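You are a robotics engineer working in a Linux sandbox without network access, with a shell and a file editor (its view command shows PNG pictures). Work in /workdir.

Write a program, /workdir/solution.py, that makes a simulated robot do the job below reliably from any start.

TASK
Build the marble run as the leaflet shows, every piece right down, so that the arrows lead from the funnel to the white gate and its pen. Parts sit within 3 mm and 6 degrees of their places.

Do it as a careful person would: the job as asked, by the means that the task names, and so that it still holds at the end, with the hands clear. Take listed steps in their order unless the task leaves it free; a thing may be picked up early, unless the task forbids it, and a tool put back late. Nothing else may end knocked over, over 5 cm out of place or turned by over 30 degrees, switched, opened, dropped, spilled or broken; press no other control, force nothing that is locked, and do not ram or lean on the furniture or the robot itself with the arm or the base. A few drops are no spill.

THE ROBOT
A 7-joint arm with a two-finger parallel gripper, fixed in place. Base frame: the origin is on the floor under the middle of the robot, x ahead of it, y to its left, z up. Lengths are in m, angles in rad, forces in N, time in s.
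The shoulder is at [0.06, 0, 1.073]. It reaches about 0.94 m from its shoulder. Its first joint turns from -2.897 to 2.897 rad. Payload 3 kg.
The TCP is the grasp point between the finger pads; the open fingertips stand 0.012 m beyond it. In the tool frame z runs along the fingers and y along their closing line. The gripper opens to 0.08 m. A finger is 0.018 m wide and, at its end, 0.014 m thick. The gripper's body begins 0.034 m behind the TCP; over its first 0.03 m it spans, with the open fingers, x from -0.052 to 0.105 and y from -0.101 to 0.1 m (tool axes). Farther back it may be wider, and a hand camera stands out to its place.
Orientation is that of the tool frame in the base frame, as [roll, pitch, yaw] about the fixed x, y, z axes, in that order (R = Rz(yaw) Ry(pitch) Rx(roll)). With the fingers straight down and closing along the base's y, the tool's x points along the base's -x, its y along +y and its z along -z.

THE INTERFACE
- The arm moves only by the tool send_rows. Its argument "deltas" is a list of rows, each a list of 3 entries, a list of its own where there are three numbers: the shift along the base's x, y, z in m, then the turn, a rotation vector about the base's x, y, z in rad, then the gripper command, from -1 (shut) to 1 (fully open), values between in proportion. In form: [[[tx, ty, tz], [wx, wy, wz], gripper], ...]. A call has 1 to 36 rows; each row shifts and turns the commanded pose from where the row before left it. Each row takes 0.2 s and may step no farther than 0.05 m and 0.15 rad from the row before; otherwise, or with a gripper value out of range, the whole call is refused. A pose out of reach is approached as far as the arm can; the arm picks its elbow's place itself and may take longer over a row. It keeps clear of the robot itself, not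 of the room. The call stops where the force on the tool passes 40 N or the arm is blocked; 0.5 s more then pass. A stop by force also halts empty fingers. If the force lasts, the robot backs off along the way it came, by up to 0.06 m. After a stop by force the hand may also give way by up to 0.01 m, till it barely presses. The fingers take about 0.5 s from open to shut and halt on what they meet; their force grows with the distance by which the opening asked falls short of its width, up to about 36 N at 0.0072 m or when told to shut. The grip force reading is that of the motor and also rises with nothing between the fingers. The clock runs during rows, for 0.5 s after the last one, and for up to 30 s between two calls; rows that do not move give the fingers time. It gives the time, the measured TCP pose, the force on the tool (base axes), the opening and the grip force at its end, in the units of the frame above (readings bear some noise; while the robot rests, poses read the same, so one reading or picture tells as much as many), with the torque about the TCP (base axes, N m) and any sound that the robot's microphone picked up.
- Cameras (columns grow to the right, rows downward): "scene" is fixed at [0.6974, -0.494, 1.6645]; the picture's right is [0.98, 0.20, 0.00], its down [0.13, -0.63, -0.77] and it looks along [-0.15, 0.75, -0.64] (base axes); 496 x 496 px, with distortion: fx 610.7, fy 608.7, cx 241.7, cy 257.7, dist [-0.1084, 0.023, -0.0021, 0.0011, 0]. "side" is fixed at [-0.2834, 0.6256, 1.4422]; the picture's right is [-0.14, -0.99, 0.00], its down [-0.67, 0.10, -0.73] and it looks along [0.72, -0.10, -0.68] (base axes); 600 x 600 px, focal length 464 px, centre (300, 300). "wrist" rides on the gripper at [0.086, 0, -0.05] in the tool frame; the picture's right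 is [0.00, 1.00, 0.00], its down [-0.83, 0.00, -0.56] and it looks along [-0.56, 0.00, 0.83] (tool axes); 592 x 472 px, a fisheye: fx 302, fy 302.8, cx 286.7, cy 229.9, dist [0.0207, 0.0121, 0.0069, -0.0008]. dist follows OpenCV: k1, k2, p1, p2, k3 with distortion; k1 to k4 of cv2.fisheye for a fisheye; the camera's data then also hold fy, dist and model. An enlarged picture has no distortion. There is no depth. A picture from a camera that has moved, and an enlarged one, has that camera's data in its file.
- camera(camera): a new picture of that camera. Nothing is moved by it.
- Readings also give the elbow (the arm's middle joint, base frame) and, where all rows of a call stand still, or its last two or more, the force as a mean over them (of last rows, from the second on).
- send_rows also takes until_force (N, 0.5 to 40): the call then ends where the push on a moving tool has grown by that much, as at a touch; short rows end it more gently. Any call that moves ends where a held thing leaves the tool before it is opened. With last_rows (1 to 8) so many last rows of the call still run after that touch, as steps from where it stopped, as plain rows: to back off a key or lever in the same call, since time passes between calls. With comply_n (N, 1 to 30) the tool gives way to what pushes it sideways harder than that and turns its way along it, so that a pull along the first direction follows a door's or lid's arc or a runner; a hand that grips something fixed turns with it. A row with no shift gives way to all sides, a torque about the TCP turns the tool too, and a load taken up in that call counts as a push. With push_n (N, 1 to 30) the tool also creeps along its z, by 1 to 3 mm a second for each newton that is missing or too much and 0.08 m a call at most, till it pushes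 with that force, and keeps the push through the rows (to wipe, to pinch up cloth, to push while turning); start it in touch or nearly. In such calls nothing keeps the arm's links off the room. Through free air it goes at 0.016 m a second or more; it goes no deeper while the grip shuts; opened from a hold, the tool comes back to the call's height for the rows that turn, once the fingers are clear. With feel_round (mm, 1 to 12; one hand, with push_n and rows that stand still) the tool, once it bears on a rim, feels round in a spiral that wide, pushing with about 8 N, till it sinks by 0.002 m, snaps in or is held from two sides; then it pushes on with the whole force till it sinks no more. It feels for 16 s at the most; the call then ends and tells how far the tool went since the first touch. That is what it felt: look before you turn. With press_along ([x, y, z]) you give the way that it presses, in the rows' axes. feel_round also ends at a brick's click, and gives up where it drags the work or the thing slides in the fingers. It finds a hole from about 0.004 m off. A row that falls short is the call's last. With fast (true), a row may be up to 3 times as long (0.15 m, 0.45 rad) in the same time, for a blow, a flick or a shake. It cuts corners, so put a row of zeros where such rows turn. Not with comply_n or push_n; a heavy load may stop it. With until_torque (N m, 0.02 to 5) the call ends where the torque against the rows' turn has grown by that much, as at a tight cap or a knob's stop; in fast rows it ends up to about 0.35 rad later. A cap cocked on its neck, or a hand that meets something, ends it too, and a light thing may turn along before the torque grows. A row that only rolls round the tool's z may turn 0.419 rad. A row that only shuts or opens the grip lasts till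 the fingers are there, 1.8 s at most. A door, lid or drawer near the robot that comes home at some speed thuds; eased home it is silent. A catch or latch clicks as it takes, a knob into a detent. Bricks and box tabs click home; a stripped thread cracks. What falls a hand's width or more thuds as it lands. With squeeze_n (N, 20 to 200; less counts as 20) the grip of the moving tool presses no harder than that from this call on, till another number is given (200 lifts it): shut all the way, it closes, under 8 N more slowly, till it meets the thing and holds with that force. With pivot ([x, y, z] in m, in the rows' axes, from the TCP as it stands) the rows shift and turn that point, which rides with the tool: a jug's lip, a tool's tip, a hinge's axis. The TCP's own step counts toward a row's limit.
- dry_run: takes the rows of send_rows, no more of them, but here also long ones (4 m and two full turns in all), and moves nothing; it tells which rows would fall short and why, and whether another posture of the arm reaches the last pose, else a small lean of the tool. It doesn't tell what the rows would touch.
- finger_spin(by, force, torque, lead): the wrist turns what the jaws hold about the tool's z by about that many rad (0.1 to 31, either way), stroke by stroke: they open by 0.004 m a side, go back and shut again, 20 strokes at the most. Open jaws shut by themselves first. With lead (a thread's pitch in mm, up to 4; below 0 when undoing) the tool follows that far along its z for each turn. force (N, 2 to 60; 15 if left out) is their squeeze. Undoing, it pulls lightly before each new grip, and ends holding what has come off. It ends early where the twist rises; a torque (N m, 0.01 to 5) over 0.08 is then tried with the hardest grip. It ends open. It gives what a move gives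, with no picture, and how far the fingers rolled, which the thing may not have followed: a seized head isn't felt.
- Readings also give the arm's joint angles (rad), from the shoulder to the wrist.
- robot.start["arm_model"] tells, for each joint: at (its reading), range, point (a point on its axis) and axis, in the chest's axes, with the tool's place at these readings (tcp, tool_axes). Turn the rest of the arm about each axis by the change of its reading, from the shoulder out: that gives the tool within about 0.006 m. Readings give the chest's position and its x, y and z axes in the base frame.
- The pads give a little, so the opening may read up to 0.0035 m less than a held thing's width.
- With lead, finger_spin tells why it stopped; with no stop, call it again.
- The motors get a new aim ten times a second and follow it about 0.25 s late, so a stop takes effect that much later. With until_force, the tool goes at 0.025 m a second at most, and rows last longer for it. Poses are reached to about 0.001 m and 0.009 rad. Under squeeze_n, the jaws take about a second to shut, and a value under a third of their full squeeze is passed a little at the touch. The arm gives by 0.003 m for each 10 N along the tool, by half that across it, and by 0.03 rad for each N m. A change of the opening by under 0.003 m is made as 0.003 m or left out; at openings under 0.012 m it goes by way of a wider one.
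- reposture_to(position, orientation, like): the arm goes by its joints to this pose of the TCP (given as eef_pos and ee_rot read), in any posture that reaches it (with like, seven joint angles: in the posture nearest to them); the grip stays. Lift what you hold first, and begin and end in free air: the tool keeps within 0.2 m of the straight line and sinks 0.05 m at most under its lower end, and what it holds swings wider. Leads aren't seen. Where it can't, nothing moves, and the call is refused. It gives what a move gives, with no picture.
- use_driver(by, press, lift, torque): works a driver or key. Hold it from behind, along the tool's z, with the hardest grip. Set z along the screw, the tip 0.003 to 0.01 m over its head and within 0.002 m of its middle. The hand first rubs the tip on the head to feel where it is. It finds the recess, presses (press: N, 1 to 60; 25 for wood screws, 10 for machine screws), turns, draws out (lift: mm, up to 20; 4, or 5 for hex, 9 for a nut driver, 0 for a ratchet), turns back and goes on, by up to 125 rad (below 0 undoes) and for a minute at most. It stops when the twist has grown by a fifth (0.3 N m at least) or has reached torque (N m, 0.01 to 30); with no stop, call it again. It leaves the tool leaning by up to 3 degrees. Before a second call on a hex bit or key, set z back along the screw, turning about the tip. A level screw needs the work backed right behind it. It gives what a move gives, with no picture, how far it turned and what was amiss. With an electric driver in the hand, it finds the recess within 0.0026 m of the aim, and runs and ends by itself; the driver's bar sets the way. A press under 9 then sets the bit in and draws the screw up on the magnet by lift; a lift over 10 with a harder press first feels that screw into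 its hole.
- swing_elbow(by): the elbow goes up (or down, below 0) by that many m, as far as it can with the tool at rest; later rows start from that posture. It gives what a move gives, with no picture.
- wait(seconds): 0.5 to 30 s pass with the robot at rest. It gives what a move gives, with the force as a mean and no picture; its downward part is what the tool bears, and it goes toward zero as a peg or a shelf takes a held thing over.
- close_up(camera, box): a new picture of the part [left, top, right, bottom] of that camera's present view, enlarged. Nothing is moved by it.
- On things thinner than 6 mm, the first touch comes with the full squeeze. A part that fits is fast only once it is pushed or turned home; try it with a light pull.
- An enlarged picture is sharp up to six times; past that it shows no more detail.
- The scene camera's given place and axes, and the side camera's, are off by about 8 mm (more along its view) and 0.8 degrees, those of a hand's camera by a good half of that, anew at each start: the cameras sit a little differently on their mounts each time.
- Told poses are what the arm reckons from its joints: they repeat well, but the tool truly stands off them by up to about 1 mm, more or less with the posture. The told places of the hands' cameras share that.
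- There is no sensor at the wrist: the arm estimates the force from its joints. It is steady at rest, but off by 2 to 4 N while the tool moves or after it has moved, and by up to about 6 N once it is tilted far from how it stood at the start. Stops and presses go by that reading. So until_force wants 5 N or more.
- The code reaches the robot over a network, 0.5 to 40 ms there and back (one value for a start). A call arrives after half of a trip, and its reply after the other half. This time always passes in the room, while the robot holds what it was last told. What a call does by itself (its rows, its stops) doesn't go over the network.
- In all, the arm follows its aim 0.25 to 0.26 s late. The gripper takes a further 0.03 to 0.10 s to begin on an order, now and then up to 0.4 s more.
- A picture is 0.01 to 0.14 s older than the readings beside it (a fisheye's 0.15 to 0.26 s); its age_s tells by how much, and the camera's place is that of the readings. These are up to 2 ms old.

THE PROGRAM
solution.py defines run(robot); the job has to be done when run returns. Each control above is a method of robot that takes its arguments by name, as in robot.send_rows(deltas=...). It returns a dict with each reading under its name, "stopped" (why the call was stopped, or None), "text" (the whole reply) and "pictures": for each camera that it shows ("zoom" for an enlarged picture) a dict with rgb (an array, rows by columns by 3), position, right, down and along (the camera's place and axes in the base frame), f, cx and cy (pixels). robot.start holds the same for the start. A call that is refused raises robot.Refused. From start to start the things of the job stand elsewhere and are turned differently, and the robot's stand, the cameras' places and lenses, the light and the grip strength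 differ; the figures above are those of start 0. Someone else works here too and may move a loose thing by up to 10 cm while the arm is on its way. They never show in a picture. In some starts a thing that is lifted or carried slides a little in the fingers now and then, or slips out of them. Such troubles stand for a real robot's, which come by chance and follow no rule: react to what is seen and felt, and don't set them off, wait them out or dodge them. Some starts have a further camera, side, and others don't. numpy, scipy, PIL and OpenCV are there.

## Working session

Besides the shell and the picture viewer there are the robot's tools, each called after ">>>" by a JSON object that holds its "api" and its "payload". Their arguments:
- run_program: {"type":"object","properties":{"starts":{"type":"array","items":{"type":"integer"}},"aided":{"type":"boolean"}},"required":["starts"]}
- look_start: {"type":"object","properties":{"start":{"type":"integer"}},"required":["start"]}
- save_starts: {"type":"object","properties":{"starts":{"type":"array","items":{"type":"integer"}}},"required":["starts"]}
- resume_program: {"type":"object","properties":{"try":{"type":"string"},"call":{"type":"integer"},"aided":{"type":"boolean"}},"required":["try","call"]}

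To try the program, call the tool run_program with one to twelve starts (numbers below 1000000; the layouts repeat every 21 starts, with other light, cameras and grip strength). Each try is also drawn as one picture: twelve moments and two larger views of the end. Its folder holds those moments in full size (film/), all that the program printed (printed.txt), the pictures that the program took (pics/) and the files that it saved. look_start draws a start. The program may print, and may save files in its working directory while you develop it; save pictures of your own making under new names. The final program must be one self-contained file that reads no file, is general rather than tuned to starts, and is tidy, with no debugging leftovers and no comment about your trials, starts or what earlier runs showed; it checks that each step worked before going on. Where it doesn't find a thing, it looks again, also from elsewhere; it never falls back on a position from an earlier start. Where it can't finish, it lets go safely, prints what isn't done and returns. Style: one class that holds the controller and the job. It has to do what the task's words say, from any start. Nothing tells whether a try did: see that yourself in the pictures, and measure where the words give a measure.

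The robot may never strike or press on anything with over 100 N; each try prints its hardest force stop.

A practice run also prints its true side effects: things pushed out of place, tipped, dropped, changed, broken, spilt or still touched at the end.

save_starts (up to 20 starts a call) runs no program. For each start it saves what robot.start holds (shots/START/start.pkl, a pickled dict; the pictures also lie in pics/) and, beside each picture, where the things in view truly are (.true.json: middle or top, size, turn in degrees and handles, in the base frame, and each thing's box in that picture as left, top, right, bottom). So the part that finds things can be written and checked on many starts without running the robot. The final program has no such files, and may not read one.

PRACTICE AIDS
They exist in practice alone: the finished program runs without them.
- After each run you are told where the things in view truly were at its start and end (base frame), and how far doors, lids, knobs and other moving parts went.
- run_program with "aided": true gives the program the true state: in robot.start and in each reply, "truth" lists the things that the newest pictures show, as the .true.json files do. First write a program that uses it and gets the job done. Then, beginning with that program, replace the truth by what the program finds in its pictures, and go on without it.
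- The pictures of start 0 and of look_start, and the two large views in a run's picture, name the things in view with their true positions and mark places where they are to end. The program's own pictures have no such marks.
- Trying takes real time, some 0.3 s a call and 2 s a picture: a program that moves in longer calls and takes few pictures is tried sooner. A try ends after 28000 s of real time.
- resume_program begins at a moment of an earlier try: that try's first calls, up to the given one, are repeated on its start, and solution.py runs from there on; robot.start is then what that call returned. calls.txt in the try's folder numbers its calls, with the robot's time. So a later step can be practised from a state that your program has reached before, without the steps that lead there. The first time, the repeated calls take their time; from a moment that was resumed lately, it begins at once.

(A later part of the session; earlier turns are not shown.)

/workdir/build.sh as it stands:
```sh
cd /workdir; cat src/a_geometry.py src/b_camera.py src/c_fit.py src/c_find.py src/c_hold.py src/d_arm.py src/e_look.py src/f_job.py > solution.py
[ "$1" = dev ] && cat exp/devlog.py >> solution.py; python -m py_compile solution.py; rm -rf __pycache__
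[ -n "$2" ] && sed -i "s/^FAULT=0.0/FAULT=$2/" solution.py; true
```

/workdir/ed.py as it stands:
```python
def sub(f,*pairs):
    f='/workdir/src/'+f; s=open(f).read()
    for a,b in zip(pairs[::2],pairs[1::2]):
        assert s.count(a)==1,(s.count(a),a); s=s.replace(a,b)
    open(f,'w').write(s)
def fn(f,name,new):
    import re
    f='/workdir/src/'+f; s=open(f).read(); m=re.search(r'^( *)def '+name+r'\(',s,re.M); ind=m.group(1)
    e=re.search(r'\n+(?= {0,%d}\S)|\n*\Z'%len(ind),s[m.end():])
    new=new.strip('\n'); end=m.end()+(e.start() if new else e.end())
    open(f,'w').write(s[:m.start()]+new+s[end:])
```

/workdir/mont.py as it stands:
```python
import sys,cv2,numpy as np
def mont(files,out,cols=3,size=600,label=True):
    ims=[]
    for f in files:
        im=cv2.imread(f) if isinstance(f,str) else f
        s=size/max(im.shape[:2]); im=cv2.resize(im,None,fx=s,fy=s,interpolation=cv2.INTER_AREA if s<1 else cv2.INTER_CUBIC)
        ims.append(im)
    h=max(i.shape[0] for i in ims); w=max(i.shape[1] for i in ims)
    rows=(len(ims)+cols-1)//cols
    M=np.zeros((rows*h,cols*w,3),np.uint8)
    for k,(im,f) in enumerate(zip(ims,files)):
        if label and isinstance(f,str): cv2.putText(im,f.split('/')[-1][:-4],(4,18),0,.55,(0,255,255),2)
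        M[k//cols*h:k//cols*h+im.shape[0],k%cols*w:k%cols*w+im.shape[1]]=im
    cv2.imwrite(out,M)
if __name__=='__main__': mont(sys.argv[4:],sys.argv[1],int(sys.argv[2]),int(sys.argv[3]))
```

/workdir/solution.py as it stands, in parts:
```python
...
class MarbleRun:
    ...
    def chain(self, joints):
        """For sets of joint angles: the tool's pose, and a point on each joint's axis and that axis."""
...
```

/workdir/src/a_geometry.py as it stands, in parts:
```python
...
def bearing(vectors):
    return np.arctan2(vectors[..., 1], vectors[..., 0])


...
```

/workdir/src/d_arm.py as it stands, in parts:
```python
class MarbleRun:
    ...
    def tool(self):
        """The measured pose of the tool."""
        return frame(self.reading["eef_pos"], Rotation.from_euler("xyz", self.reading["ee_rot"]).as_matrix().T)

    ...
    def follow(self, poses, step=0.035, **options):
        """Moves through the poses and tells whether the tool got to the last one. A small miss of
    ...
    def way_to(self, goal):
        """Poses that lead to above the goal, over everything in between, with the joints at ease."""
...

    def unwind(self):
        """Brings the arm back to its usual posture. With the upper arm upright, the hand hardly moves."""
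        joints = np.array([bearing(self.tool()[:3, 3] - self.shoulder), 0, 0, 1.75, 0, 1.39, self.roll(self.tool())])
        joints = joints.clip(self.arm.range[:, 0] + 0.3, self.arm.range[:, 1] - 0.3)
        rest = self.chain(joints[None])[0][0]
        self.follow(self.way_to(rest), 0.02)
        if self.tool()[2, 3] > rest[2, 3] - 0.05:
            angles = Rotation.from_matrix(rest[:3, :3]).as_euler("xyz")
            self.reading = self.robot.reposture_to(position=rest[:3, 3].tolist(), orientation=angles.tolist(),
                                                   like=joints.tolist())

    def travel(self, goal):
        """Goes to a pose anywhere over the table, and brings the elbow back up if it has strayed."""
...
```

>>> {"api": "run_program", "payload": {"starts": [111,7,8,16,123,22], "aided": true}}

```text
start 111: the program ran to its end; ended at 1565 s after 1151 calls; force stops 0; side effects: none; picture: runs/027_start111/film.png
truly, at the start (base frame, m): marble run base middle [0.331, 0.503, 0.765], turned -39.0 degrees; blue marble tube middle [0.134, 0.424, 0.765], turned 140.0 degrees; blue marble tube middle [0.076, 0.646, 0.778], turned 120.0 degrees; white marble gate middle [0.351, 0.326, 0.778], turned -12.0 degrees; blue marble tube middle [0.065, 0.802, 0.772], turned -147.0 degrees; red marble chute middle [0.601, 0.438, 0.778], turned -48.0 degrees; green marble chute middle [0.201, 0.756, 0.778], turned -39.0 degrees; yellow marble tube middle [0.463, 0.302, 0.778], turned -160.0 degrees; orange marble chute middle [0.16, 0.704, 0.778], turned -39.0 degrees; yellow marble tube middle [0.528, 0.138, 0.772], turned 5.0 degrees; purple marble chute middle [0.564, 0.381, 0.778], turned -39.0 degrees; teal marble spire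 middle [0.0, 0.597, 0.78], turned 27.0 degrees; yellow marble tube middle [0.475, 0.361, 0.778], turned -39.0 degrees; pink marble funnel middle [0.541, 0.306, 0.777], turned -39.0 degrees; blue work board middle [0.335, 0.509, 0.751], turned -39.0 degrees
truly, at the end (base frame, m): marble run base middle [0.33, 0.504, 0.765], turned -39.0 degrees; blue marble tube middle [0.256, 0.6, 0.828], turned 141.0 degrees; blue marble tube middle [0.256, 0.6, 0.79], turned 47.0 degrees; white marble gate middle [0.44, 0.454, 0.79], turned -36.0 degrees; blue marble tube middle [0.348, 0.527, 0.79], turned -118.0 degrees; red marble chute middle [0.394, 0.491, 0.828], turned -38.0 degrees; green marble chute middle [0.301, 0.564, 0.866], turned -38.0 degrees; yellow marble tube middle [0.439, 0.455, 0.904], turned -176.0 degrees; orange marble chute middle [0.301, 0.564, 0.905], turned 142.0 degrees; yellow marble tube middle [0.439, 0.455, 0.981], turned -27.0 degrees; purple marble chute middle [0.394, 0.492, 0.943], turned 141.0 degrees; teal marble spire middle [0.255, 0.601, 0.945], turned 156.0 degrees; yellow marble tube middle [0.44, 0.455, 0.866], turned -65.0 degrees; pink marble funnel middle [0.439, 0.454, 1.019], turned -79.0 degrees; blue work board middle [0.335, 0.509, 0.751], turned -39.0 degrees
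Setback: the blue tube isn't in the hand.
Setback: the blue tube isn't in the hand.
Setback: the green chute isn't in the hand.
Setback: the purple chute isn't in the hand.
The marble run is built.

start 7: the program ran to its end; ended at 1881 s after 1273 calls; force stops 0; side effects: marble tube2 on the floor; picture: runs/027_start7/film.png
truly, at the start (base frame, m): marble run base middle [0.455, 0.327, 0.756], turned -52.0 degrees; blue marble tube middle [0.293, 0.296, 0.769], turned -50.0 degrees; blue marble tube middle [0.586, 0.386, 0.769], turned -63.0 degrees; white marble gate middle [0.457, 0.085, 0.769], turned -96.0 degrees; blue marble tube middle [0.232, 0.658, 0.763], turned 67.0 degrees; red marble chute middle [0.714, 0.22, 0.769], turned 93.0 degrees; green marble chute middle [0.394, 0.6, 0.769], turned -52.0 degrees; yellow marble tube middle [0.443, 0.177, 0.769], turned -142.0 degrees; orange marble chute middle [0.273, 0.502, 0.769], turned 25.0 degrees; yellow marble tube middle [0.615, -0.09, 0.763], turned 5.0 degrees; purple marble chute middle [0.652, 0.161, 0.769], turned -52.0 degrees; teal marble spire middle [0.398, 0.223, 0.771], turned -34.0 degrees; yellow marble tube middle [0.66, 0.353, 0.763], turned 44.0 degrees; pink marble funnel middle [0.575, 0.128, 0.768], turned 173.0 degrees; jacket middle [-0.199, 0.782, 1.063], turned 43.0 degrees
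truly, at the end (base frame, m): marble run base middle [0.455, 0.327, 0.756], turned -52.0 degrees; blue marble tube middle [0.409, 0.428, 0.779], turned -99.0 degrees; blue marble tube middle [0.059, -0.859, 0.017], turned -28.0 degrees; white marble gate middle [0.543, 0.259, 0.779], turned -51.0 degrees; blue marble tube middle [0.476, 0.344, 0.779], turned 12.0 degrees; red marble chute middle [0.714, 0.22, 0.769], turned 93.0 degrees; green marble chute middle [0.394, 0.6, 0.769], turned -52.0 degrees; yellow marble tube middle [0.443, 0.177, 0.769], turned -142.0 degrees; orange marble chute middle [0.273, 0.502, 0.769], turned 25.0 degrees; yellow marble tube middle [0.615, -0.09, 0.763], turned 5.0 degrees; purple marble chute middle [0.652, 0.161, 0.769], turned -52.0 degrees; teal marble spire middle [0.398, 0.223, 0.771], turned -34.0 degrees; yellow marble tube middle [0.66, 0.354, 0.763], turned 45.0 degrees; pink marble funnel middle [0.575, 0.128, 0.768], turned 173.0 degrees; pink t-shirt middle [0.952, 0.089, 0.773], its own corners (two of the hem, then the upper outer ends) [[1.005, 0.03, 0.742], [0.953, 0.081, 0.742], [0.999, 0.189, 0.742], [0.926, -0.001, 0.742]], the middle of its top edge [0.918, 0.169, 0.746], 20% lying open
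Setback: the blue tube isn't in the hand.
Setback: the blue tube isn't in the hand.
Setback: the blue tube isn't in the hand.
Setback: no blue tube was found.
Setback: no blue tube was found.
Setback: no blue tube was found.
Setback: no blue tube was found.
Setback: no blue tube was found.
Setback: no blue tube was found.
Setback: no blue tube was found.
Setback: no blue tube was found.
Setback: no blue tube was found.
Not built in: blue tube, red chute, green chute, yellow tube, orange chute, yellow tube, teal spire, purple chute, yellow tube, pink funnel.

start 8: the program ran to its end; ended at 2676 s after 1899 calls; force stops 0; side effects: none; picture: runs/027_start8/film.png
truly, at the start (base frame, m): marble run base middle [0.407, 0.433, 0.755], turned -39.0 degrees; blue marble tube middle [0.103, 0.524, 0.767], turned -105.0 degrees; blue marble tube middle [0.154, 0.592, 0.767], turned 79.0 degrees; white marble gate middle [0.511, 0.139, 0.761], turned -101.0 degrees; blue marble tube middle [0.22, 0.425, 0.767], turned 67.0 degrees; red marble chute middle [0.699, 0.443, 0.764], turned 28.0 degrees; green marble chute middle [0.27, 0.69, 0.767], turned -39.0 degrees; yellow marble tube middle [0.419, 0.211, 0.761], turned 54.0 degrees; orange marble chute middle [0.229, 0.639, 0.767], turned -39.0 degrees; yellow marble tube middle [0.372, 0.248, 0.761], turned -25.0 degrees; purple marble chute middle [0.647, 0.305, 0.767], turned -39.0 degrees; teal marble spire middle [0.123, 0.796, 0.752], turned 94.0 degrees; yellow marble tube middle [0.591, 0.451, 0.767], turned 68.0 degrees; pink marble funnel middle [0.625, 0.23, 0.766], turned -39.0 degrees; blue work board middle [0.411, 0.439, 0.742], turned -39.0 degrees
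truly, at the end (base frame, m): marble run base middle [0.407, 0.434, 0.755], turned -39.0 degrees; blue marble tube middle [0.341, 0.521, 0.812], turned -130.0 degrees; blue marble tube middle [0.424, 0.455, 0.777], turned 46.0 degrees; white marble gate middle [0.506, 0.389, 0.777], turned -40.0 degrees; blue marble tube middle [0.341, 0.521, 0.777], turned 34.0 degrees; red marble chute middle [0.465, 0.422, 0.812], turned -39.0 degrees; green marble chute middle [0.383, 0.488, 0.846], turned -39.0 degrees; yellow marble tube middle [0.507, 0.389, 0.95], turned -121.0 degrees; orange marble chute middle [0.382, 0.488, 0.881], turned 141.0 degrees; yellow marble tube middle [0.506, 0.389, 0.881], turned -17.0 degrees; purple marble chute middle [0.465, 0.422, 0.915], turned 141.0 degrees; teal marble spire middle [0.341, 0.522, 0.917], turned -8.0 degrees; yellow marble tube middle [0.506, 0.389, 0.846], turned 96.0 degrees; pink marble funnel middle [0.507, 0.389, 0.983], turned -35.0 degrees; blue work board middle [0.411, 0.439, 0.742], turned -39.0 degrees
Setback: the red chute isn't in the hand.
Setback: the yellow tube isn't in the hand.
Setback: the yellow tube isn't where it was.
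Setback: the orange chute isn't in the hand.
Setback: the teal spire isn't in the hand.
Setback: the purple chute isn't in the hand.
Setback: the purple chute isn't in the hand.
Setback: the purple chute isn't in the hand.
Setback: the purple chute isn't in the hand.
Setback: the yellow tube isn't in the hand.
Setback: the yellow tube isn't in the hand.
Setback: the yellow tube isn't in the hand.
Setback: the yellow tube isn't in the hand.
The marble run is built.

start 16: the program ran to its end; ended at 4161 s after 3017 calls; force stops 0; side effects: none; picture: runs/027_start16/film.png
truly, at the start (base frame, m): marble run base middle [0.335, 0.419, 0.758], turned -41.0 degrees; blue marble tube middle [0.136, 0.438, 0.771], turned 163.0 degrees; blue marble tube middle [0.484, 0.479, 0.771], turned 28.0 degrees; white marble gate middle [0.39, 0.238, 0.771], turned 48.0 degrees; blue marble tube middle [-0.023, 0.61, 0.766], turned -56.0 degrees; red marble chute middle [0.607, 0.398, 0.769], turned 159.0 degrees; green marble chute middle [0.228, 0.676, 0.771], turned -41.0 degrees; yellow marble tube middle [0.425, 0.119, 0.766], turned -146.0 degrees; orange marble chute middle [0.135, 0.609, 0.771], turned 56.0 degrees; yellow marble tube middle [0.548, 0.041, 0.758], turned -54.0 degrees; purple marble chute middle [0.557, 0.293, 0.771], turned -41.0 degrees; teal marble spire middle [0.088, 0.501, 0.773], turned 128.0 degrees; yellow marble tube middle [0.594, 0.108, 0.766], turned 81.0 degrees; pink marble funnel middle [0.502, 0.25, 0.77], turned 158.0 degrees; blue work board middle [0.34, 0.424, 0.744], turned -41.0 degrees
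truly, at the end (base frame, m): marble run base middle [0.335, 0.419, 0.758], turned -41.0 degrees; blue marble tube middle [0.266, 0.52, 0.783], turned 70.0 degrees; blue marble tube middle [0.354, 0.441, 0.783], turned -137.0 degrees; white marble gate middle [0.443, 0.364, 0.783], turned -41.0 degrees; blue marble tube middle [0.266, 0.52, 0.822], turned -89.0 degrees; red marble chute middle [0.399, 0.403, 0.822], turned -41.0 degrees; green marble chute middle [0.31, 0.481, 0.86], turned -41.0 degrees; yellow marble tube middle [0.443, 0.364, 0.86], turned 171.0 degrees; orange marble chute middle [0.31, 0.481, 0.899], turned 139.0 degrees; yellow marble tube middle [0.443, 0.364, 0.899], turned 14.0 degrees; purple marble chute middle [0.399, 0.404, 0.937], turned 138.0 degrees; teal marble spire middle [0.266, 0.519, 0.939], turned 46.0 degrees; yellow marble tube middle [0.443, 0.364, 0.976], turned 99.0 degrees; pink marble funnel middle [0.443, 0.364, 1.013], turned 155.0 degrees; blue work board middle [0.34, 0.424, 0.744], turned -41.0 degrees
Setback: the white gate isn't where it was.
Setback: the white gate isn't in the hand.
Setback: the white gate isn't in the hand.
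Setback: the white gate isn't in the hand.
Setback: the yellow tube isn't in the hand.
Setback: the yellow tube isn't in the hand.
Setback: the yellow tube isn't in the hand.
Setback: the pink funnel isn't in the hand.
Setback: the orange chute isn't in the hand.
Setback: the orange chute isn't in the hand.
Setback: the fingers met something on their way down.
Setback: the orange chute isn't in the hand.
Setback: the yellow tube isn't in the hand.
Setback: the yellow tube isn't in the hand.
Setback: the purple chute isn't in the hand.
Setback: the yellow tube isn't in the hand.
Setback: the yellow tube isn't in the hand.
Setback: the yellow tube isn't in the hand.
Setback: the yellow tube isn't in the hand.
Setback: the pink funnel isn't in the hand.
Setback: no pink funnel was found.
The marble run is built.

start 123: the program ran to its end; ended at 4304 s after 2999 calls; force stops 0; side effects: marble funnel13 on the floor; picture: runs/027_start123/film.png
truly, at the start (base frame, m): marble run base middle [0.513, -0.195, 0.751], turned 146.0 degrees; blue marble tube middle [0.451, 0.183, 0.764], turned 96.0 degrees; blue marble tube middle [0.511, 0.049, 0.764], turned -124.0 degrees; white marble gate middle [0.407, -0.351, 0.764], turned -148.0 degrees; blue marble tube middle [0.442, 0.091, 0.764], turned 160.0 degrees; red marble chute middle [0.695, -0.446, 0.762], turned 165.0 degrees; green marble chute middle [0.689, 0.063, 0.764], turned -95.0 degrees; yellow marble tube middle [0.402, -0.468, 0.764], turned 137.0 degrees; orange marble chute middle [0.617, 0.109, 0.764], turned -107.0 degrees; yellow marble tube middle [0.391, -0.597, 0.752], turned 176.0 degrees; purple marble chute middle [0.575, -0.454, 0.764], turned -95.0 degrees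; teal marble spire middle [0.444, 0.0, 0.766], turned 30.0 degrees; yellow marble tube middle [0.703, -0.515, 0.758], turned -154.0 degrees; pink marble funnel middle [0.477, -0.443, 0.763], turned -179.0 degrees; blue work board middle [0.556, -0.189, 0.738], turned -95.0 degrees
truly, at the end (base frame, m): marble run base middle [0.514, -0.195, 0.751], turned 146.0 degrees; blue marble tube middle [0.499, -0.218, 0.775], turned -28.0 degrees; blue marble tube middle [0.592, -0.279, 0.775], turned 110.0 degrees; white marble gate middle [0.406, -0.156, 0.775], turned 146.0 degrees; blue marble tube middle [0.592, -0.279, 0.811], turned -6.0 degrees; red marble chute middle [0.453, -0.187, 0.811], turned 146.0 degrees; green marble chute middle [0.546, -0.249, 0.848], turned 146.0 degrees; yellow marble tube middle [0.407, -0.157, 0.848], turned 116.0 degrees; orange marble chute middle [0.546, -0.249, 0.884], turned -34.0 degrees; yellow marble tube middle [0.407, -0.157, 0.884], turned 95.0 degrees; purple marble chute middle [0.454, -0.187, 0.921], turned -33.0 degrees; teal marble spire middle [0.592, -0.28, 0.923], turned 39.0 degrees; yellow marble tube middle [0.407, -0.157, 0.957], turned -159.0 degrees; pink marble funnel middle [-0.093, -0.151, 0.067], turned 55.0 degrees; pink t-shirt middle [0.744, -0.708, 0.767], its own corners (two of the hem, then the upper outer ends) [[0.741, -0.787, 0.737], [0.74, -0.715, 0.737], [0.847, -0.669, 0.736], [0.662, -0.755, 0.736]], the middle of its top edge [0.775, -0.627, 0.74], 20% lying open
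Setback: the blue tube isn't in the hand.
Setback: the red chute isn't in the hand.
Setback: the yellow tube isn't in the hand.
Setback: the teal spire isn't in the hand.
Setback: the purple chute isn't in the hand.
Setback: the teal spire isn't in the hand.
Setback: the teal spire isn't in the hand.
Setback: the teal spire isn't in the hand.
Setback: the teal spire isn't in the hand.
Setback: the pink funnel isn't in the hand.
Setback: the pink funnel isn't in the hand.
Setback: no pink funnel was found.
Setback: the pink funnel isn't where it was.
Setback: no pink funnel was found.
Setback: no pink funnel was found.
Setback: no pink funnel was found.
Setback: no pink funnel was found.
Setback: no pink funnel was found.
Setback: no pink funnel was found.
Setback: no pink funnel was found.
Not built in: pink funnel.

start 22: the program ran to its end; ended at 2415 s after 1756 calls; force stops 0; side effects: marble tube7 on the floor; picture: runs/027_start22/film.png
truly, at the start (base frame, m): marble run base middle [0.448, 0.392, 0.765], turned -44.0 degrees; blue marble tube middle [0.236, 0.704, 0.778], turned -137.0 degrees; blue marble tube middle [0.26, 0.562, 0.778], turned 88.0 degrees; white marble gate middle [0.457, 0.191, 0.778], turned -104.0 degrees; blue marble tube middle [0.144, 0.574, 0.778], turned 47.0 degrees; red marble chute middle [0.676, 0.402, 0.776], turned 111.0 degrees; green marble chute middle [0.387, 0.652, 0.778], turned 135.0 degrees; yellow marble tube middle [0.531, 0.149, 0.778], turned 66.0 degrees; orange marble chute middle [0.577, 0.505, 0.776], turned -130.0 degrees; yellow marble tube middle [0.427, 0.264, 0.778], turned -158.0 degrees; purple marble chute middle [0.778, 0.171, 0.776], turned -47.0 degrees; teal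 marble spire middle [0.359, 0.329, 0.781], turned -16.0 degrees; yellow marble tube middle [0.595, 0.254, 0.778], turned -67.0 degrees; pink marble funnel middle [0.656, 0.18, 0.777], turned 178.0 degrees
truly, at the end (base frame, m): marble run base middle [0.448, 0.391, 0.765], turned -44.0 degrees; blue marble tube middle [0.386, 0.492, 0.828], turned -156.0 degrees; blue marble tube middle [0.386, 0.492, 0.79], turned 55.0 degrees; white marble gate middle [0.552, 0.332, 0.79], turned -44.0 degrees; blue marble tube middle [0.469, 0.412, 0.79], turned 54.0 degrees; red marble chute middle [0.511, 0.372, 0.828], turned -44.0 degrees; green marble chute middle [0.428, 0.452, 0.866], turned -44.0 degrees; yellow marble tube middle [0.881, -0.307, 0.026], turned 66.0 degrees; orange marble chute middle [0.428, 0.453, 0.903], turned 136.0 degrees; yellow marble tube middle [0.553, 0.332, 0.903], turned 144.0 degrees; purple marble chute middle [0.512, 0.372, 0.941], turned 136.0 degrees; teal marble spire middle [0.387, 0.493, 0.943], turned -28.0 degrees; yellow marble tube middle [0.553, 0.332, 0.866], turned -108.0 degrees; pink marble funnel middle [0.656, 0.18, 0.777], turned 178.0 degrees; marble run leaflet middle [0.48, 0.85, 0.882], turned -37.0 degrees; blue work board middle [0.453, 0.397, 0.752], turned -44.0 degrees
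Setback: the blue tube isn't in the hand.
Setback: the blue tube isn't in the hand.
Setback: the red chute isn't in the hand.
Setback: the yellow tube isn't in the hand.
Setback: the purple chute isn't in the hand.
Setback: the yellow tube isn't in the hand.
Setback: the yellow tube isn't where it was.
Setback: the yellow tube isn't where it was.
Setback: no yellow tube was found.
Setback: the yellow tube isn't where it was.
Setback: the yellow tube isn't where it was.
Setback: the yellow tube isn't where it was.
Setback: the yellow tube isn't where it was.
Setback: no yellow tube was found.
Setback: no yellow tube was found.
Not built in: yellow tube, pink funnel.
```

```bash
cd /workdir && for d in runs/027_*; do echo == $d $(grep -c DROP $d/log.txt) drops $(grep -c "t in the hand" $d/log.txt) lost; grep "unwind\|ROOM\|PLAN none\|  inspect \|TRUE\|follow False\|CRASH\|LOGBUG\|met some" $d/log.txt | cut -c1-150 | sed 's/(0.45,)//' | awk '{k=$2 $3 $4; c[k]++; if (c[k]<=2) print}' | head -16; done
```

```text
== runs/027_start111 4 drops 4 lost
[269]   inspect blue  (256.6 599.7 791.5) pic 49
== runs/027_start123 11 drops 11 lost
[360]   unwind [0.6, -0.0, -1.2, 1.8, -0.0, 1.4, -1.3] None [0.5287, -0.3121, 1.1949]
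[377]   unwind [1.0, 0.0, -1.9, 1.8, 0.0, 1.4, -1.8] None [0.4035, -0.4466, 1.1952]
[388]   unwind [1.2, -0.0, -1.9, 1.7, -0.0, 1.4, 0.9] None [0.4962, -0.356, 1.1946]
[400]   unwind [1.3, 0.0, -2.1, 1.7, 0.0, 1.4, -0.4] None [0.4345, -0.4212, 1.1954]
[417]   unwind [1.5, -0.6, -2.3, 2.1, -0.7, 0.7, -0.5] None [0.4572, -0.4009, 0.8366]
[449]   unwind [1.7, 0.0, -2.1, 1.7, -0.0, 1.4, 0.5] None [0.5732, -0.2316, 1.1954]
[461]   unwind [1.8, -0.0, -2.2, 1.7, -0.0, 1.4, -3.3] None [0.5827, -0.2105, 1.1951]
[477]   unwind [2.0, -0.0, -2.3, 1.7, -0.0, 1.4, 1.3] None [0.604, -0.1452, 1.1949]
[486]   unwind [1.9, -0.0, -2.1, 1.7, -0.0, 1.4, -0.0] None [0.6101, -0.1226, 1.195]
[499]   unwind [2.0, -0.0, -2.3, 1.7, -0.0, 1.4, -1.3] None [0.5959, -0.1761, 1.1947]
[515]   unwind [2.6, -0.6, -2.8, 2.1, -0.3, 0.5, -0.4] None [0.6072, -0.1333, 0.7872]
[547]   unwind [0.5, 0.0, -0.1, 1.7, -0.0, 1.4, -1.2] None [0.5832, 0.2085, 1.1946]
[1564] PLAN none 9 teal
[1577]   ROOM purple (679.1 -67.2 741.4) 0.0243
[1691] PLAN none 9 teal
[1715]   ROOM purple (613.1 -45.0 757.6) 0.0324
== runs/027_start16 14 drops 18 lost
[368]   inspect white  False pic 73
[433]   inspect white  False pic 89
[507]   inspect white  (410.5 334.0 777.4) pic 101
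[1256] PLAN none 6 yellow
[1268]   ROOM pink (273.4 643.4 747.0) 0.0621
[1449]   inspect pink  (412.3 496.8 773.0) pic 273
[1821] SETBACK the fingers met something on their way down pic 333 build>advance>pick
[2214] PLAN none 8 yellow
[2227]   ROOM purple (143.8 677.9 747.0) 0.0257
[2296] PLAN none 8 yellow
[2308]   ROOM yellow pinch 0.0563
[3460]   inspect pink  False pic 612
[3540]   inspect pink  False pic 636
[3563] LOGBUG take_stock KeyError('tilt')
[3709]   inspect pink  (413.2 497.9 772.7) pic 676
== runs/027_start22 5 drops 6 lost
[851]   inspect yellow  (553.2 331.5 867.3) pic 147
[1374]   inspect yellow () False pic 229
[1437]   inspect yellow () False pic 245
[1504]   inspect yellow  False pic 265
[1571]   inspect yellow  False pic 281
[1619] TRUE [('yellow', [0.881, -0.307, 0.026], 90, 66.0)]
[1999] TRUE [('yellow', [0.881, -0.307, 0.026], 90, 66.0)]
== runs/027_start7 3 drops 3 lost
[559]   inspect blue  False pic 103
[646] TRUE [('blue', [0.059, -0.859, 0.017], 90, -28.0)]
[696]   inspect blue  False pic 127
[780] TRUE [('blue', [0.059, -0.859, 0.017], 90, -28.0)]
== runs/027_start8 11 drops 12 lost
[454]   inspect red  (465.3 421.8 814.2) pic 91
[1396]   inspect purple  False pic 248
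[1487]   inspect purple  (545.7 380.3 764.0) pic 268
[1600]   inspect purple  False pic 289
[1717]   inspect purple  (536.1 391.5 765.5) pic 309
```

```bash
cd /workdir && grep -n -B1 -A1 "reposture" runs/027_start123/calls.txt | cut -c1-330 | head -12; grep -c unwind runs/027_start123/log.txt; grep "unwind\|flipped\|swing" runs/027_start123/log.txt | cut -c1-110 | sed -n '1,12p;30,50p'
```

```text
266-266 375.3 s send_rows
267:267 377.9 s reposture_to
268-268 381.3 s send_rows
--
281-281 397.2 s send_rows
282:282 401.0 s reposture_to
283-283 406.0 s send_rows
--
290-290 416.0 s send_rows
291:291 419.8 s reposture_to
292-292 422.8 s send_rows
--
12
[213]     swing [0.834, -0.618] [0.752, -0.3] (55.4 55.9 -17.7) (25.4 26.9 -2.8) (-0.6 0.1 -0.6)
[241]     swing [0.724, -0.614] [0.702, -0.534] (54.9 36.6 -13.0) (47.1 31.6 -8.9) (0.1 0.0 0.1)
[263]     swing [0.382, -0.812] [0.339, -0.7] (51.4 81.3 -12.1) (40.4 63.4 -7.0) (0.0 -0.2 -0.2)
[325]     swing [0.403, -0.742] [0.353, -0.592] (42.0 78.0 -13.4) (31.8 57.0 -7.2) (0.3 0.2 0.2)
[352]   flipped [0.7, 0.1, -1.3, 2.5, 0.3, 0.6, -1.6]
[360]   unwind [0.6, -0.0, -1.2, 1.8, -0.0, 1.4, -1.3] None [0.5287, -0.3121, 1.1949]
[367]     swing [-0.424, -1.929] [-0.278, -2.121] (-98.9 -70.9 -24.9) (-60.7 -43.0 -8.9) (0.0 0.1 0.2)
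[368]   flipped [1.2, -0.3, -2.1, 2.3, -0.2, 0.7, -1.7]
[377]   unwind [1.0, 0.0, -1.9, 1.8, 0.0, 1.4, -1.8] None [0.4035, -0.4466, 1.1952]
[381]     swing [0.782, -1.55] [0.073, -1.777] (135.8 184.2 -94.4) (14.8 18.2 -1.1) (0.0 0.0 -0.3)
[381]   flipped [1.1, 0.1, -1.8, 2.6, -0.0, 0.5, 1.0]
[388]   unwind [1.2, -0.0, -1.9, 1.7, -0.0, 1.4, 0.9] None [0.4962, -0.356, 1.1946]
[489]   flipped [2.4, -0.4, -2.7, 2.0, -0.1, 0.7, -1.2]
[499]   unwind [2.0, -0.0, -2.3, 1.7, -0.0, 1.4, -1.3] None [0.5959, -0.1761, 1.1947]
[502]     swing [-0.712, -2.47] [-0.571, -2.833] (-44.4 -135.0 -28.6) (-10.5 -41.9 -2.7) (-0.1 0.4 0.6)
[502]   flipped [2.6, -0.6, -2.8, 2.1, 1.2, 0.2, -1.8]
[515]   unwind [2.6, -0.6, -2.8, 2.1, -0.3, 0.5, -0.4] None [0.6072, -0.1333, 0.7872]
[527]     swing [-1.124, -2.061] [-1.084, -2.091] (113.4 -179.7 -108.0) (111.3 -172.6 -99.2) (-0.4 0.1 -0.1)
[528]   flipped [2.8, -1.1, -2.0, 2.1, -1.3, 2.0, -0.1]
[547]   unwind [0.5, 0.0, -0.1, 1.7, -0.0, 1.4, -1.2] None [0.5832, 0.2085, 1.1946]
[672]     swing [0.74, -0.684] [0.649, -0.3] (63.4 40.8 -16.9) (26.5 17.7 -3.0) (-0.1 0.3 1.0)
[714]     swing [0.752, 0.782] [0.606, 0.398] (-51.7 -118.4 -31.2) (-20.6 -53.6 -6.1) (0.0 0.5 0.2)
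[811]     swing [0.677, 0.471] [0.641, 0.332] (6.4 -76.9 -12.3) (4.1 -52.7 -5.4) (-0.2 1.3 -0.1)
[953]     swing [-0.557, -0.578] [-0.532, -0.49] (-53.1 -77.7 -13.4) (-45.3 -64.6 -9.8) (-0.2 -0.2 0.2)
[1229]     swing [0.539, 0.62] [0.499, 0.48] (8.1 -80.0 -12.1) (6.1 -59.1 -7.0) (-0.2 -0.8 -0.2)
[1291]     swing [0.812, 0.684] [0.684, 0.304] (3.6 -118.7 -27.1) (2.6 -45.8 -3.2) (-0.2 0.4 -0.1)
[1314]     swing [1.065, -0.78] [0.85, -0.08] (-72.1 117.0 -45.4) (-6.0 11.1 -0.3) (0.1 -0.1 0.0)
[1456]     swing [-0.621, -0.536] [-0.539, -0.01] (-56.6 -83.6 -15.6) (-1.5 -1.7 0.3) (-0.2 0.2 -0.4)
[1521]     swing [0.518, 0.63] [0.482, 0.487] (-35.9 -64.3 -11.8) (-26.9 -48.2 -6.7) (0.1 -0.5 -0.4)
[1529]     swing [0.527, 0.735] [0.412, 0.215] (28.9 -81.0 -16.5) (7.9 -21.1 -1.4) (0.1 0.6 0.0)
[1544]     swing [0.71, -0.588] [0.667, -0.426] (53.3 36.0 -11.6) (38.5 25.8 -4.7) (0.5 0.7 0.0)
[2073]     swing [1.138, -0.623] [1.023, -0.188] (47.4 67.4 -25.7) (15.3 21.3 -2.0) (0.2 0.0 0.1)
[2106]     swing [1.042, 0.574] [0.967, 0.295] (-57.4 -54.9 -17.7) (-27.6 -27.8 -3.9) (1.0 1.4 -0.5)
```

```bash
cd /workdir && sh build.sh && cat >> solution.py <<'E'

def run(robot):
    s=MarbleRun(robot)
    def rp(j,tag):
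        j=np.array(j,float); rest=s.chain(j[None])[0][0]; t=s.reading['clock']
        try: s.reading=robot.reposture_to(position=rest[:3,3].tolist(),orientation=Rotation.from_matrix(rest[:3,:3]).as_euler('xyz').tolist(),like=j.tolist())
        except robot.Refused as e: print('REF',str(e)[:200]); return
        print(tag,np.round(s.reading['joint angles'],2).tolist(),round(s.reading['clock']-t,1),s.reading['text'][:130].replace('\n',' '))
    F=[2.6,-.2,-2.2,1.7,-.16,1.33,.4]
    rp([.5,0,0,1.75,0,1.39,.5],'rest')
    rp([2.5,0,-2,1.75,0,1.39,.5],'same pose flipped')
    rp(F,'flip'); rp([.5,0,0,1.75,0,1.39,.5],'rest')
    rp([2.5,0,-2,1.8,0,1.34,.5],'near pose flipped'); rp([.5,0,0,1.75,0,1.39,.5],'rest')
    rp(F,'flip'); rp([.5,.15,0,1.6,0,1.39,.5],'rest .15')
    rp(F,'flip'); rp([.5,-.2,0,1.95,0,1.39,.5],'rest -.2')
E
```

```text
(no output)
```

>>> {"api": "run_program", "payload": {"starts": [0], "aided": true}}

```text
start 0: the program ran to its end; ended at 34 s after 10 calls; force stops 0; side effects: none; picture: runs/028_start0/film.png
truly, at the start (base frame, m): marble run base middle [0.437, 0.512, 0.755], turned -96.0 degrees; blue marble tube middle [0.106, 0.622, 0.755], turned 132.0 degrees; blue marble tube middle [0.281, 0.649, 0.767], turned -115.0 degrees; white marble gate middle [0.564, 0.329, 0.767], turned 92.0 degrees; blue marble tube middle [0.137, 0.772, 0.762], turned -143.0 degrees; red marble chute middle [0.775, 0.474, 0.765], turned 107.0 degrees; green marble chute middle [0.361, 0.795, 0.767], turned -44.0 degrees; yellow marble tube middle [0.616, 0.16, 0.762], turned -63.0 degrees; orange marble chute middle [0.316, 0.749, 0.767], turned -44.0 degrees; yellow marble tube middle [0.606, 0.25, 0.767], turned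 69.0 degrees; purple marble chute middle [0.794, 0.312, 0.765], turned -37.0 degrees; teal marble spire middle [0.221, 0.592, 0.769], turned -33.0 degrees; yellow marble tube middle [0.638, 0.399, 0.767], turned -37.0 degrees; pink marble funnel middle [0.662, 0.31, 0.766], turned -44.0 degrees; blue work board middle [0.474, 0.536, 0.743], turned -44.0 degrees
truly, at the end (base frame, m): marble run base middle [0.437, 0.512, 0.755], turned -96.0 degrees; blue marble tube middle [0.106, 0.622, 0.755], turned 132.0 degrees; blue marble tube middle [0.281, 0.649, 0.767], turned -115.0 degrees; white marble gate middle [0.564, 0.329, 0.767], turned 92.0 degrees; blue marble tube middle [0.137, 0.772, 0.762], turned -143.0 degrees; red marble chute middle [0.775, 0.474, 0.765], turned 107.0 degrees; green marble chute middle [0.361, 0.795, 0.767], turned -44.0 degrees; yellow marble tube middle [0.616, 0.16, 0.762], turned -63.0 degrees; orange marble chute middle [0.316, 0.749, 0.767], turned -44.0 degrees; yellow marble tube middle [0.606, 0.25, 0.767], turned 69.0 degrees; purple marble chute middle [0.794, 0.312, 0.765], turned -37.0 degrees; teal marble spire middle [0.221, 0.592, 0.769], turned -33.0 degrees; yellow marble tube middle [0.638, 0.399, 0.767], turned -37.0 degrees; pink marble funnel middle [0.662, 0.31, 0.766], turned -44.0 degrees
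rest [0.56, 0.0, -0.06, 1.75, 0.0, 1.39, 0.49] 1.8 clock: 1.8 eef_pos: [0.5548, 0.269, 1.1947] ee_rot: [-3.141, -0.002, -3.138] contact_force: [-0.7, -0.8, -1.7] torque: [0.12, 0.08
same pose flipped [0.56, 0.0, -0.06, 1.75, -0.0, 1.39, 0.5] 3.7 clock: 5.5 eef_pos: [0.5544, 0.2699, 1.1948] ee_rot: [-3.14, 0.002, -3.138] contact_force: [-0.6, -1.1, -1.8] torque: [0.13, 0.1, 
flip [2.5, -0.23, -2.08, 1.7, -0.2, 1.33, 0.43] 4.0 clock: 9.5 eef_pos: [0.6302, 0.1892, 1.1512] ee_rot: [3.136, -0.005, -3.114] contact_force: [-0.6, -0.7, 0.2] torque: [0.05, 0.09,
rest [0.73, -0.0, -0.23, 1.75, -0.0, 1.39, 0.51] 4.1 clock: 13.6 eef_pos: [0.5546, 0.2699, 1.1944] ee_rot: [-3.14, 0.005, 3.138] contact_force: [-1.0, -1.4, -0.7] torque: [0.09, -0.04
near pose flipped [0.73, -0.0, -0.22, 1.8, -0.0, 1.34, 0.51] 3.3 clock: 16.9 eef_pos: [0.5545, 0.2702, 1.1756] ee_rot: [-3.14, 0.005, 3.138] contact_force: [-0.9, -0.5, 0.3] torque: [0.05, 0.08, 
rest [0.72, -0.0, -0.22, 1.75, -0.0, 1.39, 0.51] 1.1 clock: 18.0 eef_pos: [0.5544, 0.2702, 1.1946] ee_rot: [-3.14, 0.005, 3.138] contact_force: [-0.9, -1.0, 0.1] torque: [0.13, 0.02, 
flip [2.49, -0.23, -2.07, 1.7, -0.2, 1.34, 0.43] 3.7 clock: 21.7 eef_pos: [0.6294, 0.1891, 1.1519] ee_rot: [3.136, -0.005, -3.108] contact_force: [-1.2, 0.1, -0.5] torque: [0.05, 0.03
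rest .15 [0.51, 0.15, -0.01, 1.6, -0.0, 1.39, 0.5] 4.1 clock: 25.8 eef_pos: [0.5948, 0.2919, 1.1788] ee_rot: [-3.138, 0.004, -3.14] contact_force: [-0.1, -1.3, -0.5] torque: [0.0, 0.0, 
flip [2.49, -0.23, -2.07, 1.7, -0.21, 1.33, 0.43] 4.0 clock: 29.8 eef_pos: [0.6297, 0.1893, 1.1516] ee_rot: [3.138, -0.004, -3.112] contact_force: [-0.9, -1.1, 0.7] torque: [0.06, -0.0
rest -.2 [0.5, -0.2, 0.0, 1.96, 0.0, 1.38, 0.49] 4.1 clock: 33.9 eef_pos: [0.4979, 0.2388, 1.2047] ee_rot: [3.136, 0.004, -3.138] contact_force: [-0.4, -0.7, 0.6] torque: [0.05, 0.0,
```

```bash
cd /workdir && python - <<'E'
from ed import *
fn('d_arm.py','unwind','''
    def unwind(self):
        """Untwists the upper arm: raises it upright, and leans it back from there in its usual posture."""
        heading, roll = bearing(self.tool()[:3, 3] - self.shoulder), self.arm.range[6].mean()
        joints = np.array([[heading, -back, 0, 1.75 + back, 0, 1.39, roll] for back in (0, 0.3)])
        upright, leaning = self.chain(joints)[0]
        self.follow([*self.way_to(upright), upright], 0.02)
        if self.tool()[2, 3] > upright[2, 3] - 0.05:
            angles = Rotation.from_matrix(leaning[:3, :3]).as_euler("xyz")
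            self.reading = self.robot.reposture_to(position=leaning[:3, 3].tolist(), orientation=angles.tolist(),
                                                   like=joints[1].tolist())
''')
E
grep -n "" runs/027_start16/log.txt | grep -B14 -A3 "met some" | grep -v " app " | cut -c1-170; grep -A40 "pinch" runs/027_start16/log.txt | grep -v " app \|swing" | head -12 | cut -c1-170; grep "inspect pink\|review\|PLAN 12" runs/027_start16/log.txt | tail -14 | cut -c1-150; python mont.py /tmp/m.png 3 480 runs/027_start16/v333.jpg runs/027_start16/v676.jpg runs/027_start22/v229.jpg
```

```text
564:[1794]   lower (-0.3) xy (-0.2 -0.0)
565:[1798]     swing [0.539, -0.572] [0.506, -0.438] (-69.9 15.6 -11.3) (-52.5 11.9 -6.1) (-0.1 0.3 -0.2)
566:[1806]    refit find_askew orange 0.72 (-0.0 0.1 0.0)(0.1 0.1 -0.3) [330, 332]
567:[1806]    refit find_askew orange 0.72 (-0.0 0.1 0.0)(0.1 0.1 -0.3) [330, 332]
568:[1806]    refit refine orange 0.71 (0.0 -0.1 0.1)(-0.0 -0.1 0.0) [330, 332]
569:[1807] PLAN 7 orange chute (143.7 677.8 763.9) tilt 90 park(472.4 173.9 747.0) hold (-58.9 -4.0 43.2) leans (54.7 35.0) clock 2025.2
570:[1812]     swing [1.031, -0.663] [0.902, -0.171] (-96.0 -20.0 -26.4) (-23.1 -3.8 -0.4) (1.4 -0.6 -0.5)
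571:[1813]    refit pick orange 0.85 (-0.0 0.2 -0.8)(-0.6 -1.7 0.0) [333]
577:[1821]   lower (14.5) xy (-0.3 -0.2)
578:[1821] SETBACK the fingers met something on their way down pic 333 build>advance>pick
579:[1852]   track True (-0.1 0.0 -0.1)(0.0 -0.0 0.0) 0.61
580:[1852]    refit shows yellow 0.74 (-0.2 0.0 0.1)(0.5 0.5 -1.8) [336, 341]
581:[1852]    refit shows green 0.68 (-0.0 0.8 -0.4)(0.2 -0.3 0.4) [340]
[2308]   ROOM yellow pinch 0.0563
[2312]    refit pick yellow 0.82 (0.5 -0.7 0.1)(-0.4 -0.2 0.1) [427]
[2316]   lower (-0.8) xy (0.0 0.1)
[2321]   grip 0.0546 41.2
[2335]   lower (0.5) xy (0.5 -0.3)
[2350]    refit find_askew yellow 0.79 (-0.9 0.1 1.6)(-1.4 0.4 0.1) [429, 431]
[2350]    refit find_askew yellow 0.18 (2.4 5.5 -4.6)(1.0 0.2 4.2) [429, 431]
[2350]    refit refine yellow 0.79 (0.0 0.0 0.0)(-0.5 0.2 -0.0) [429, 431]
[2351] PLAN 8 yellow tube (622.3 258.5 764.2) tilt 90 park(143.8 677.9 747.0) hold (-1.0 1.9 37.5) leans (44.9 45.0) clock 2661.6
[2356]    refit pick yellow 0.76 (0.1 -0.7 -1.0)(0.1 0.1 0.2) [432]
[2359]   lower (-0.5) xy (0.1 -0.3)
[2366]   grip 0.0342 41.3
[2731]   review 8 ['yellow'] pic 487
[2824]   review 8 ['yellow'] pic 508
[2905]   review 8 ['yellow'] pic 529
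[3216]   review 8 ['yellow'] pic 570
[3376] PLAN 12 pink funnel (412.4 497.3 773.0) tilt 1 final hold (0.6 0.8 47.8) leans (20.0 20.0) clock 3669.8
[3449]   review 8 ['pink'] pic 608
[3460]   inspect pink (0.45,) False pic 612
[3526]   review 12 ['pink'] pic 632
[3540]   inspect pink (0.45,) False pic 636
[3619]   review 8 ['pink'] pic 652
[3632]   inspect pink (0.45,) False pic 656
[3696]   review 12 ['pink'] pic 672
[3709]   inspect pink (0.45,) (413.2 497.9 772.7) pic 676
[3723] PLAN 12 pink funnel (413.3 498.0 772.6) tilt 1 final hold (0.8 0.7 47.8) leans (20.0 20.0) clock 4096.8
```

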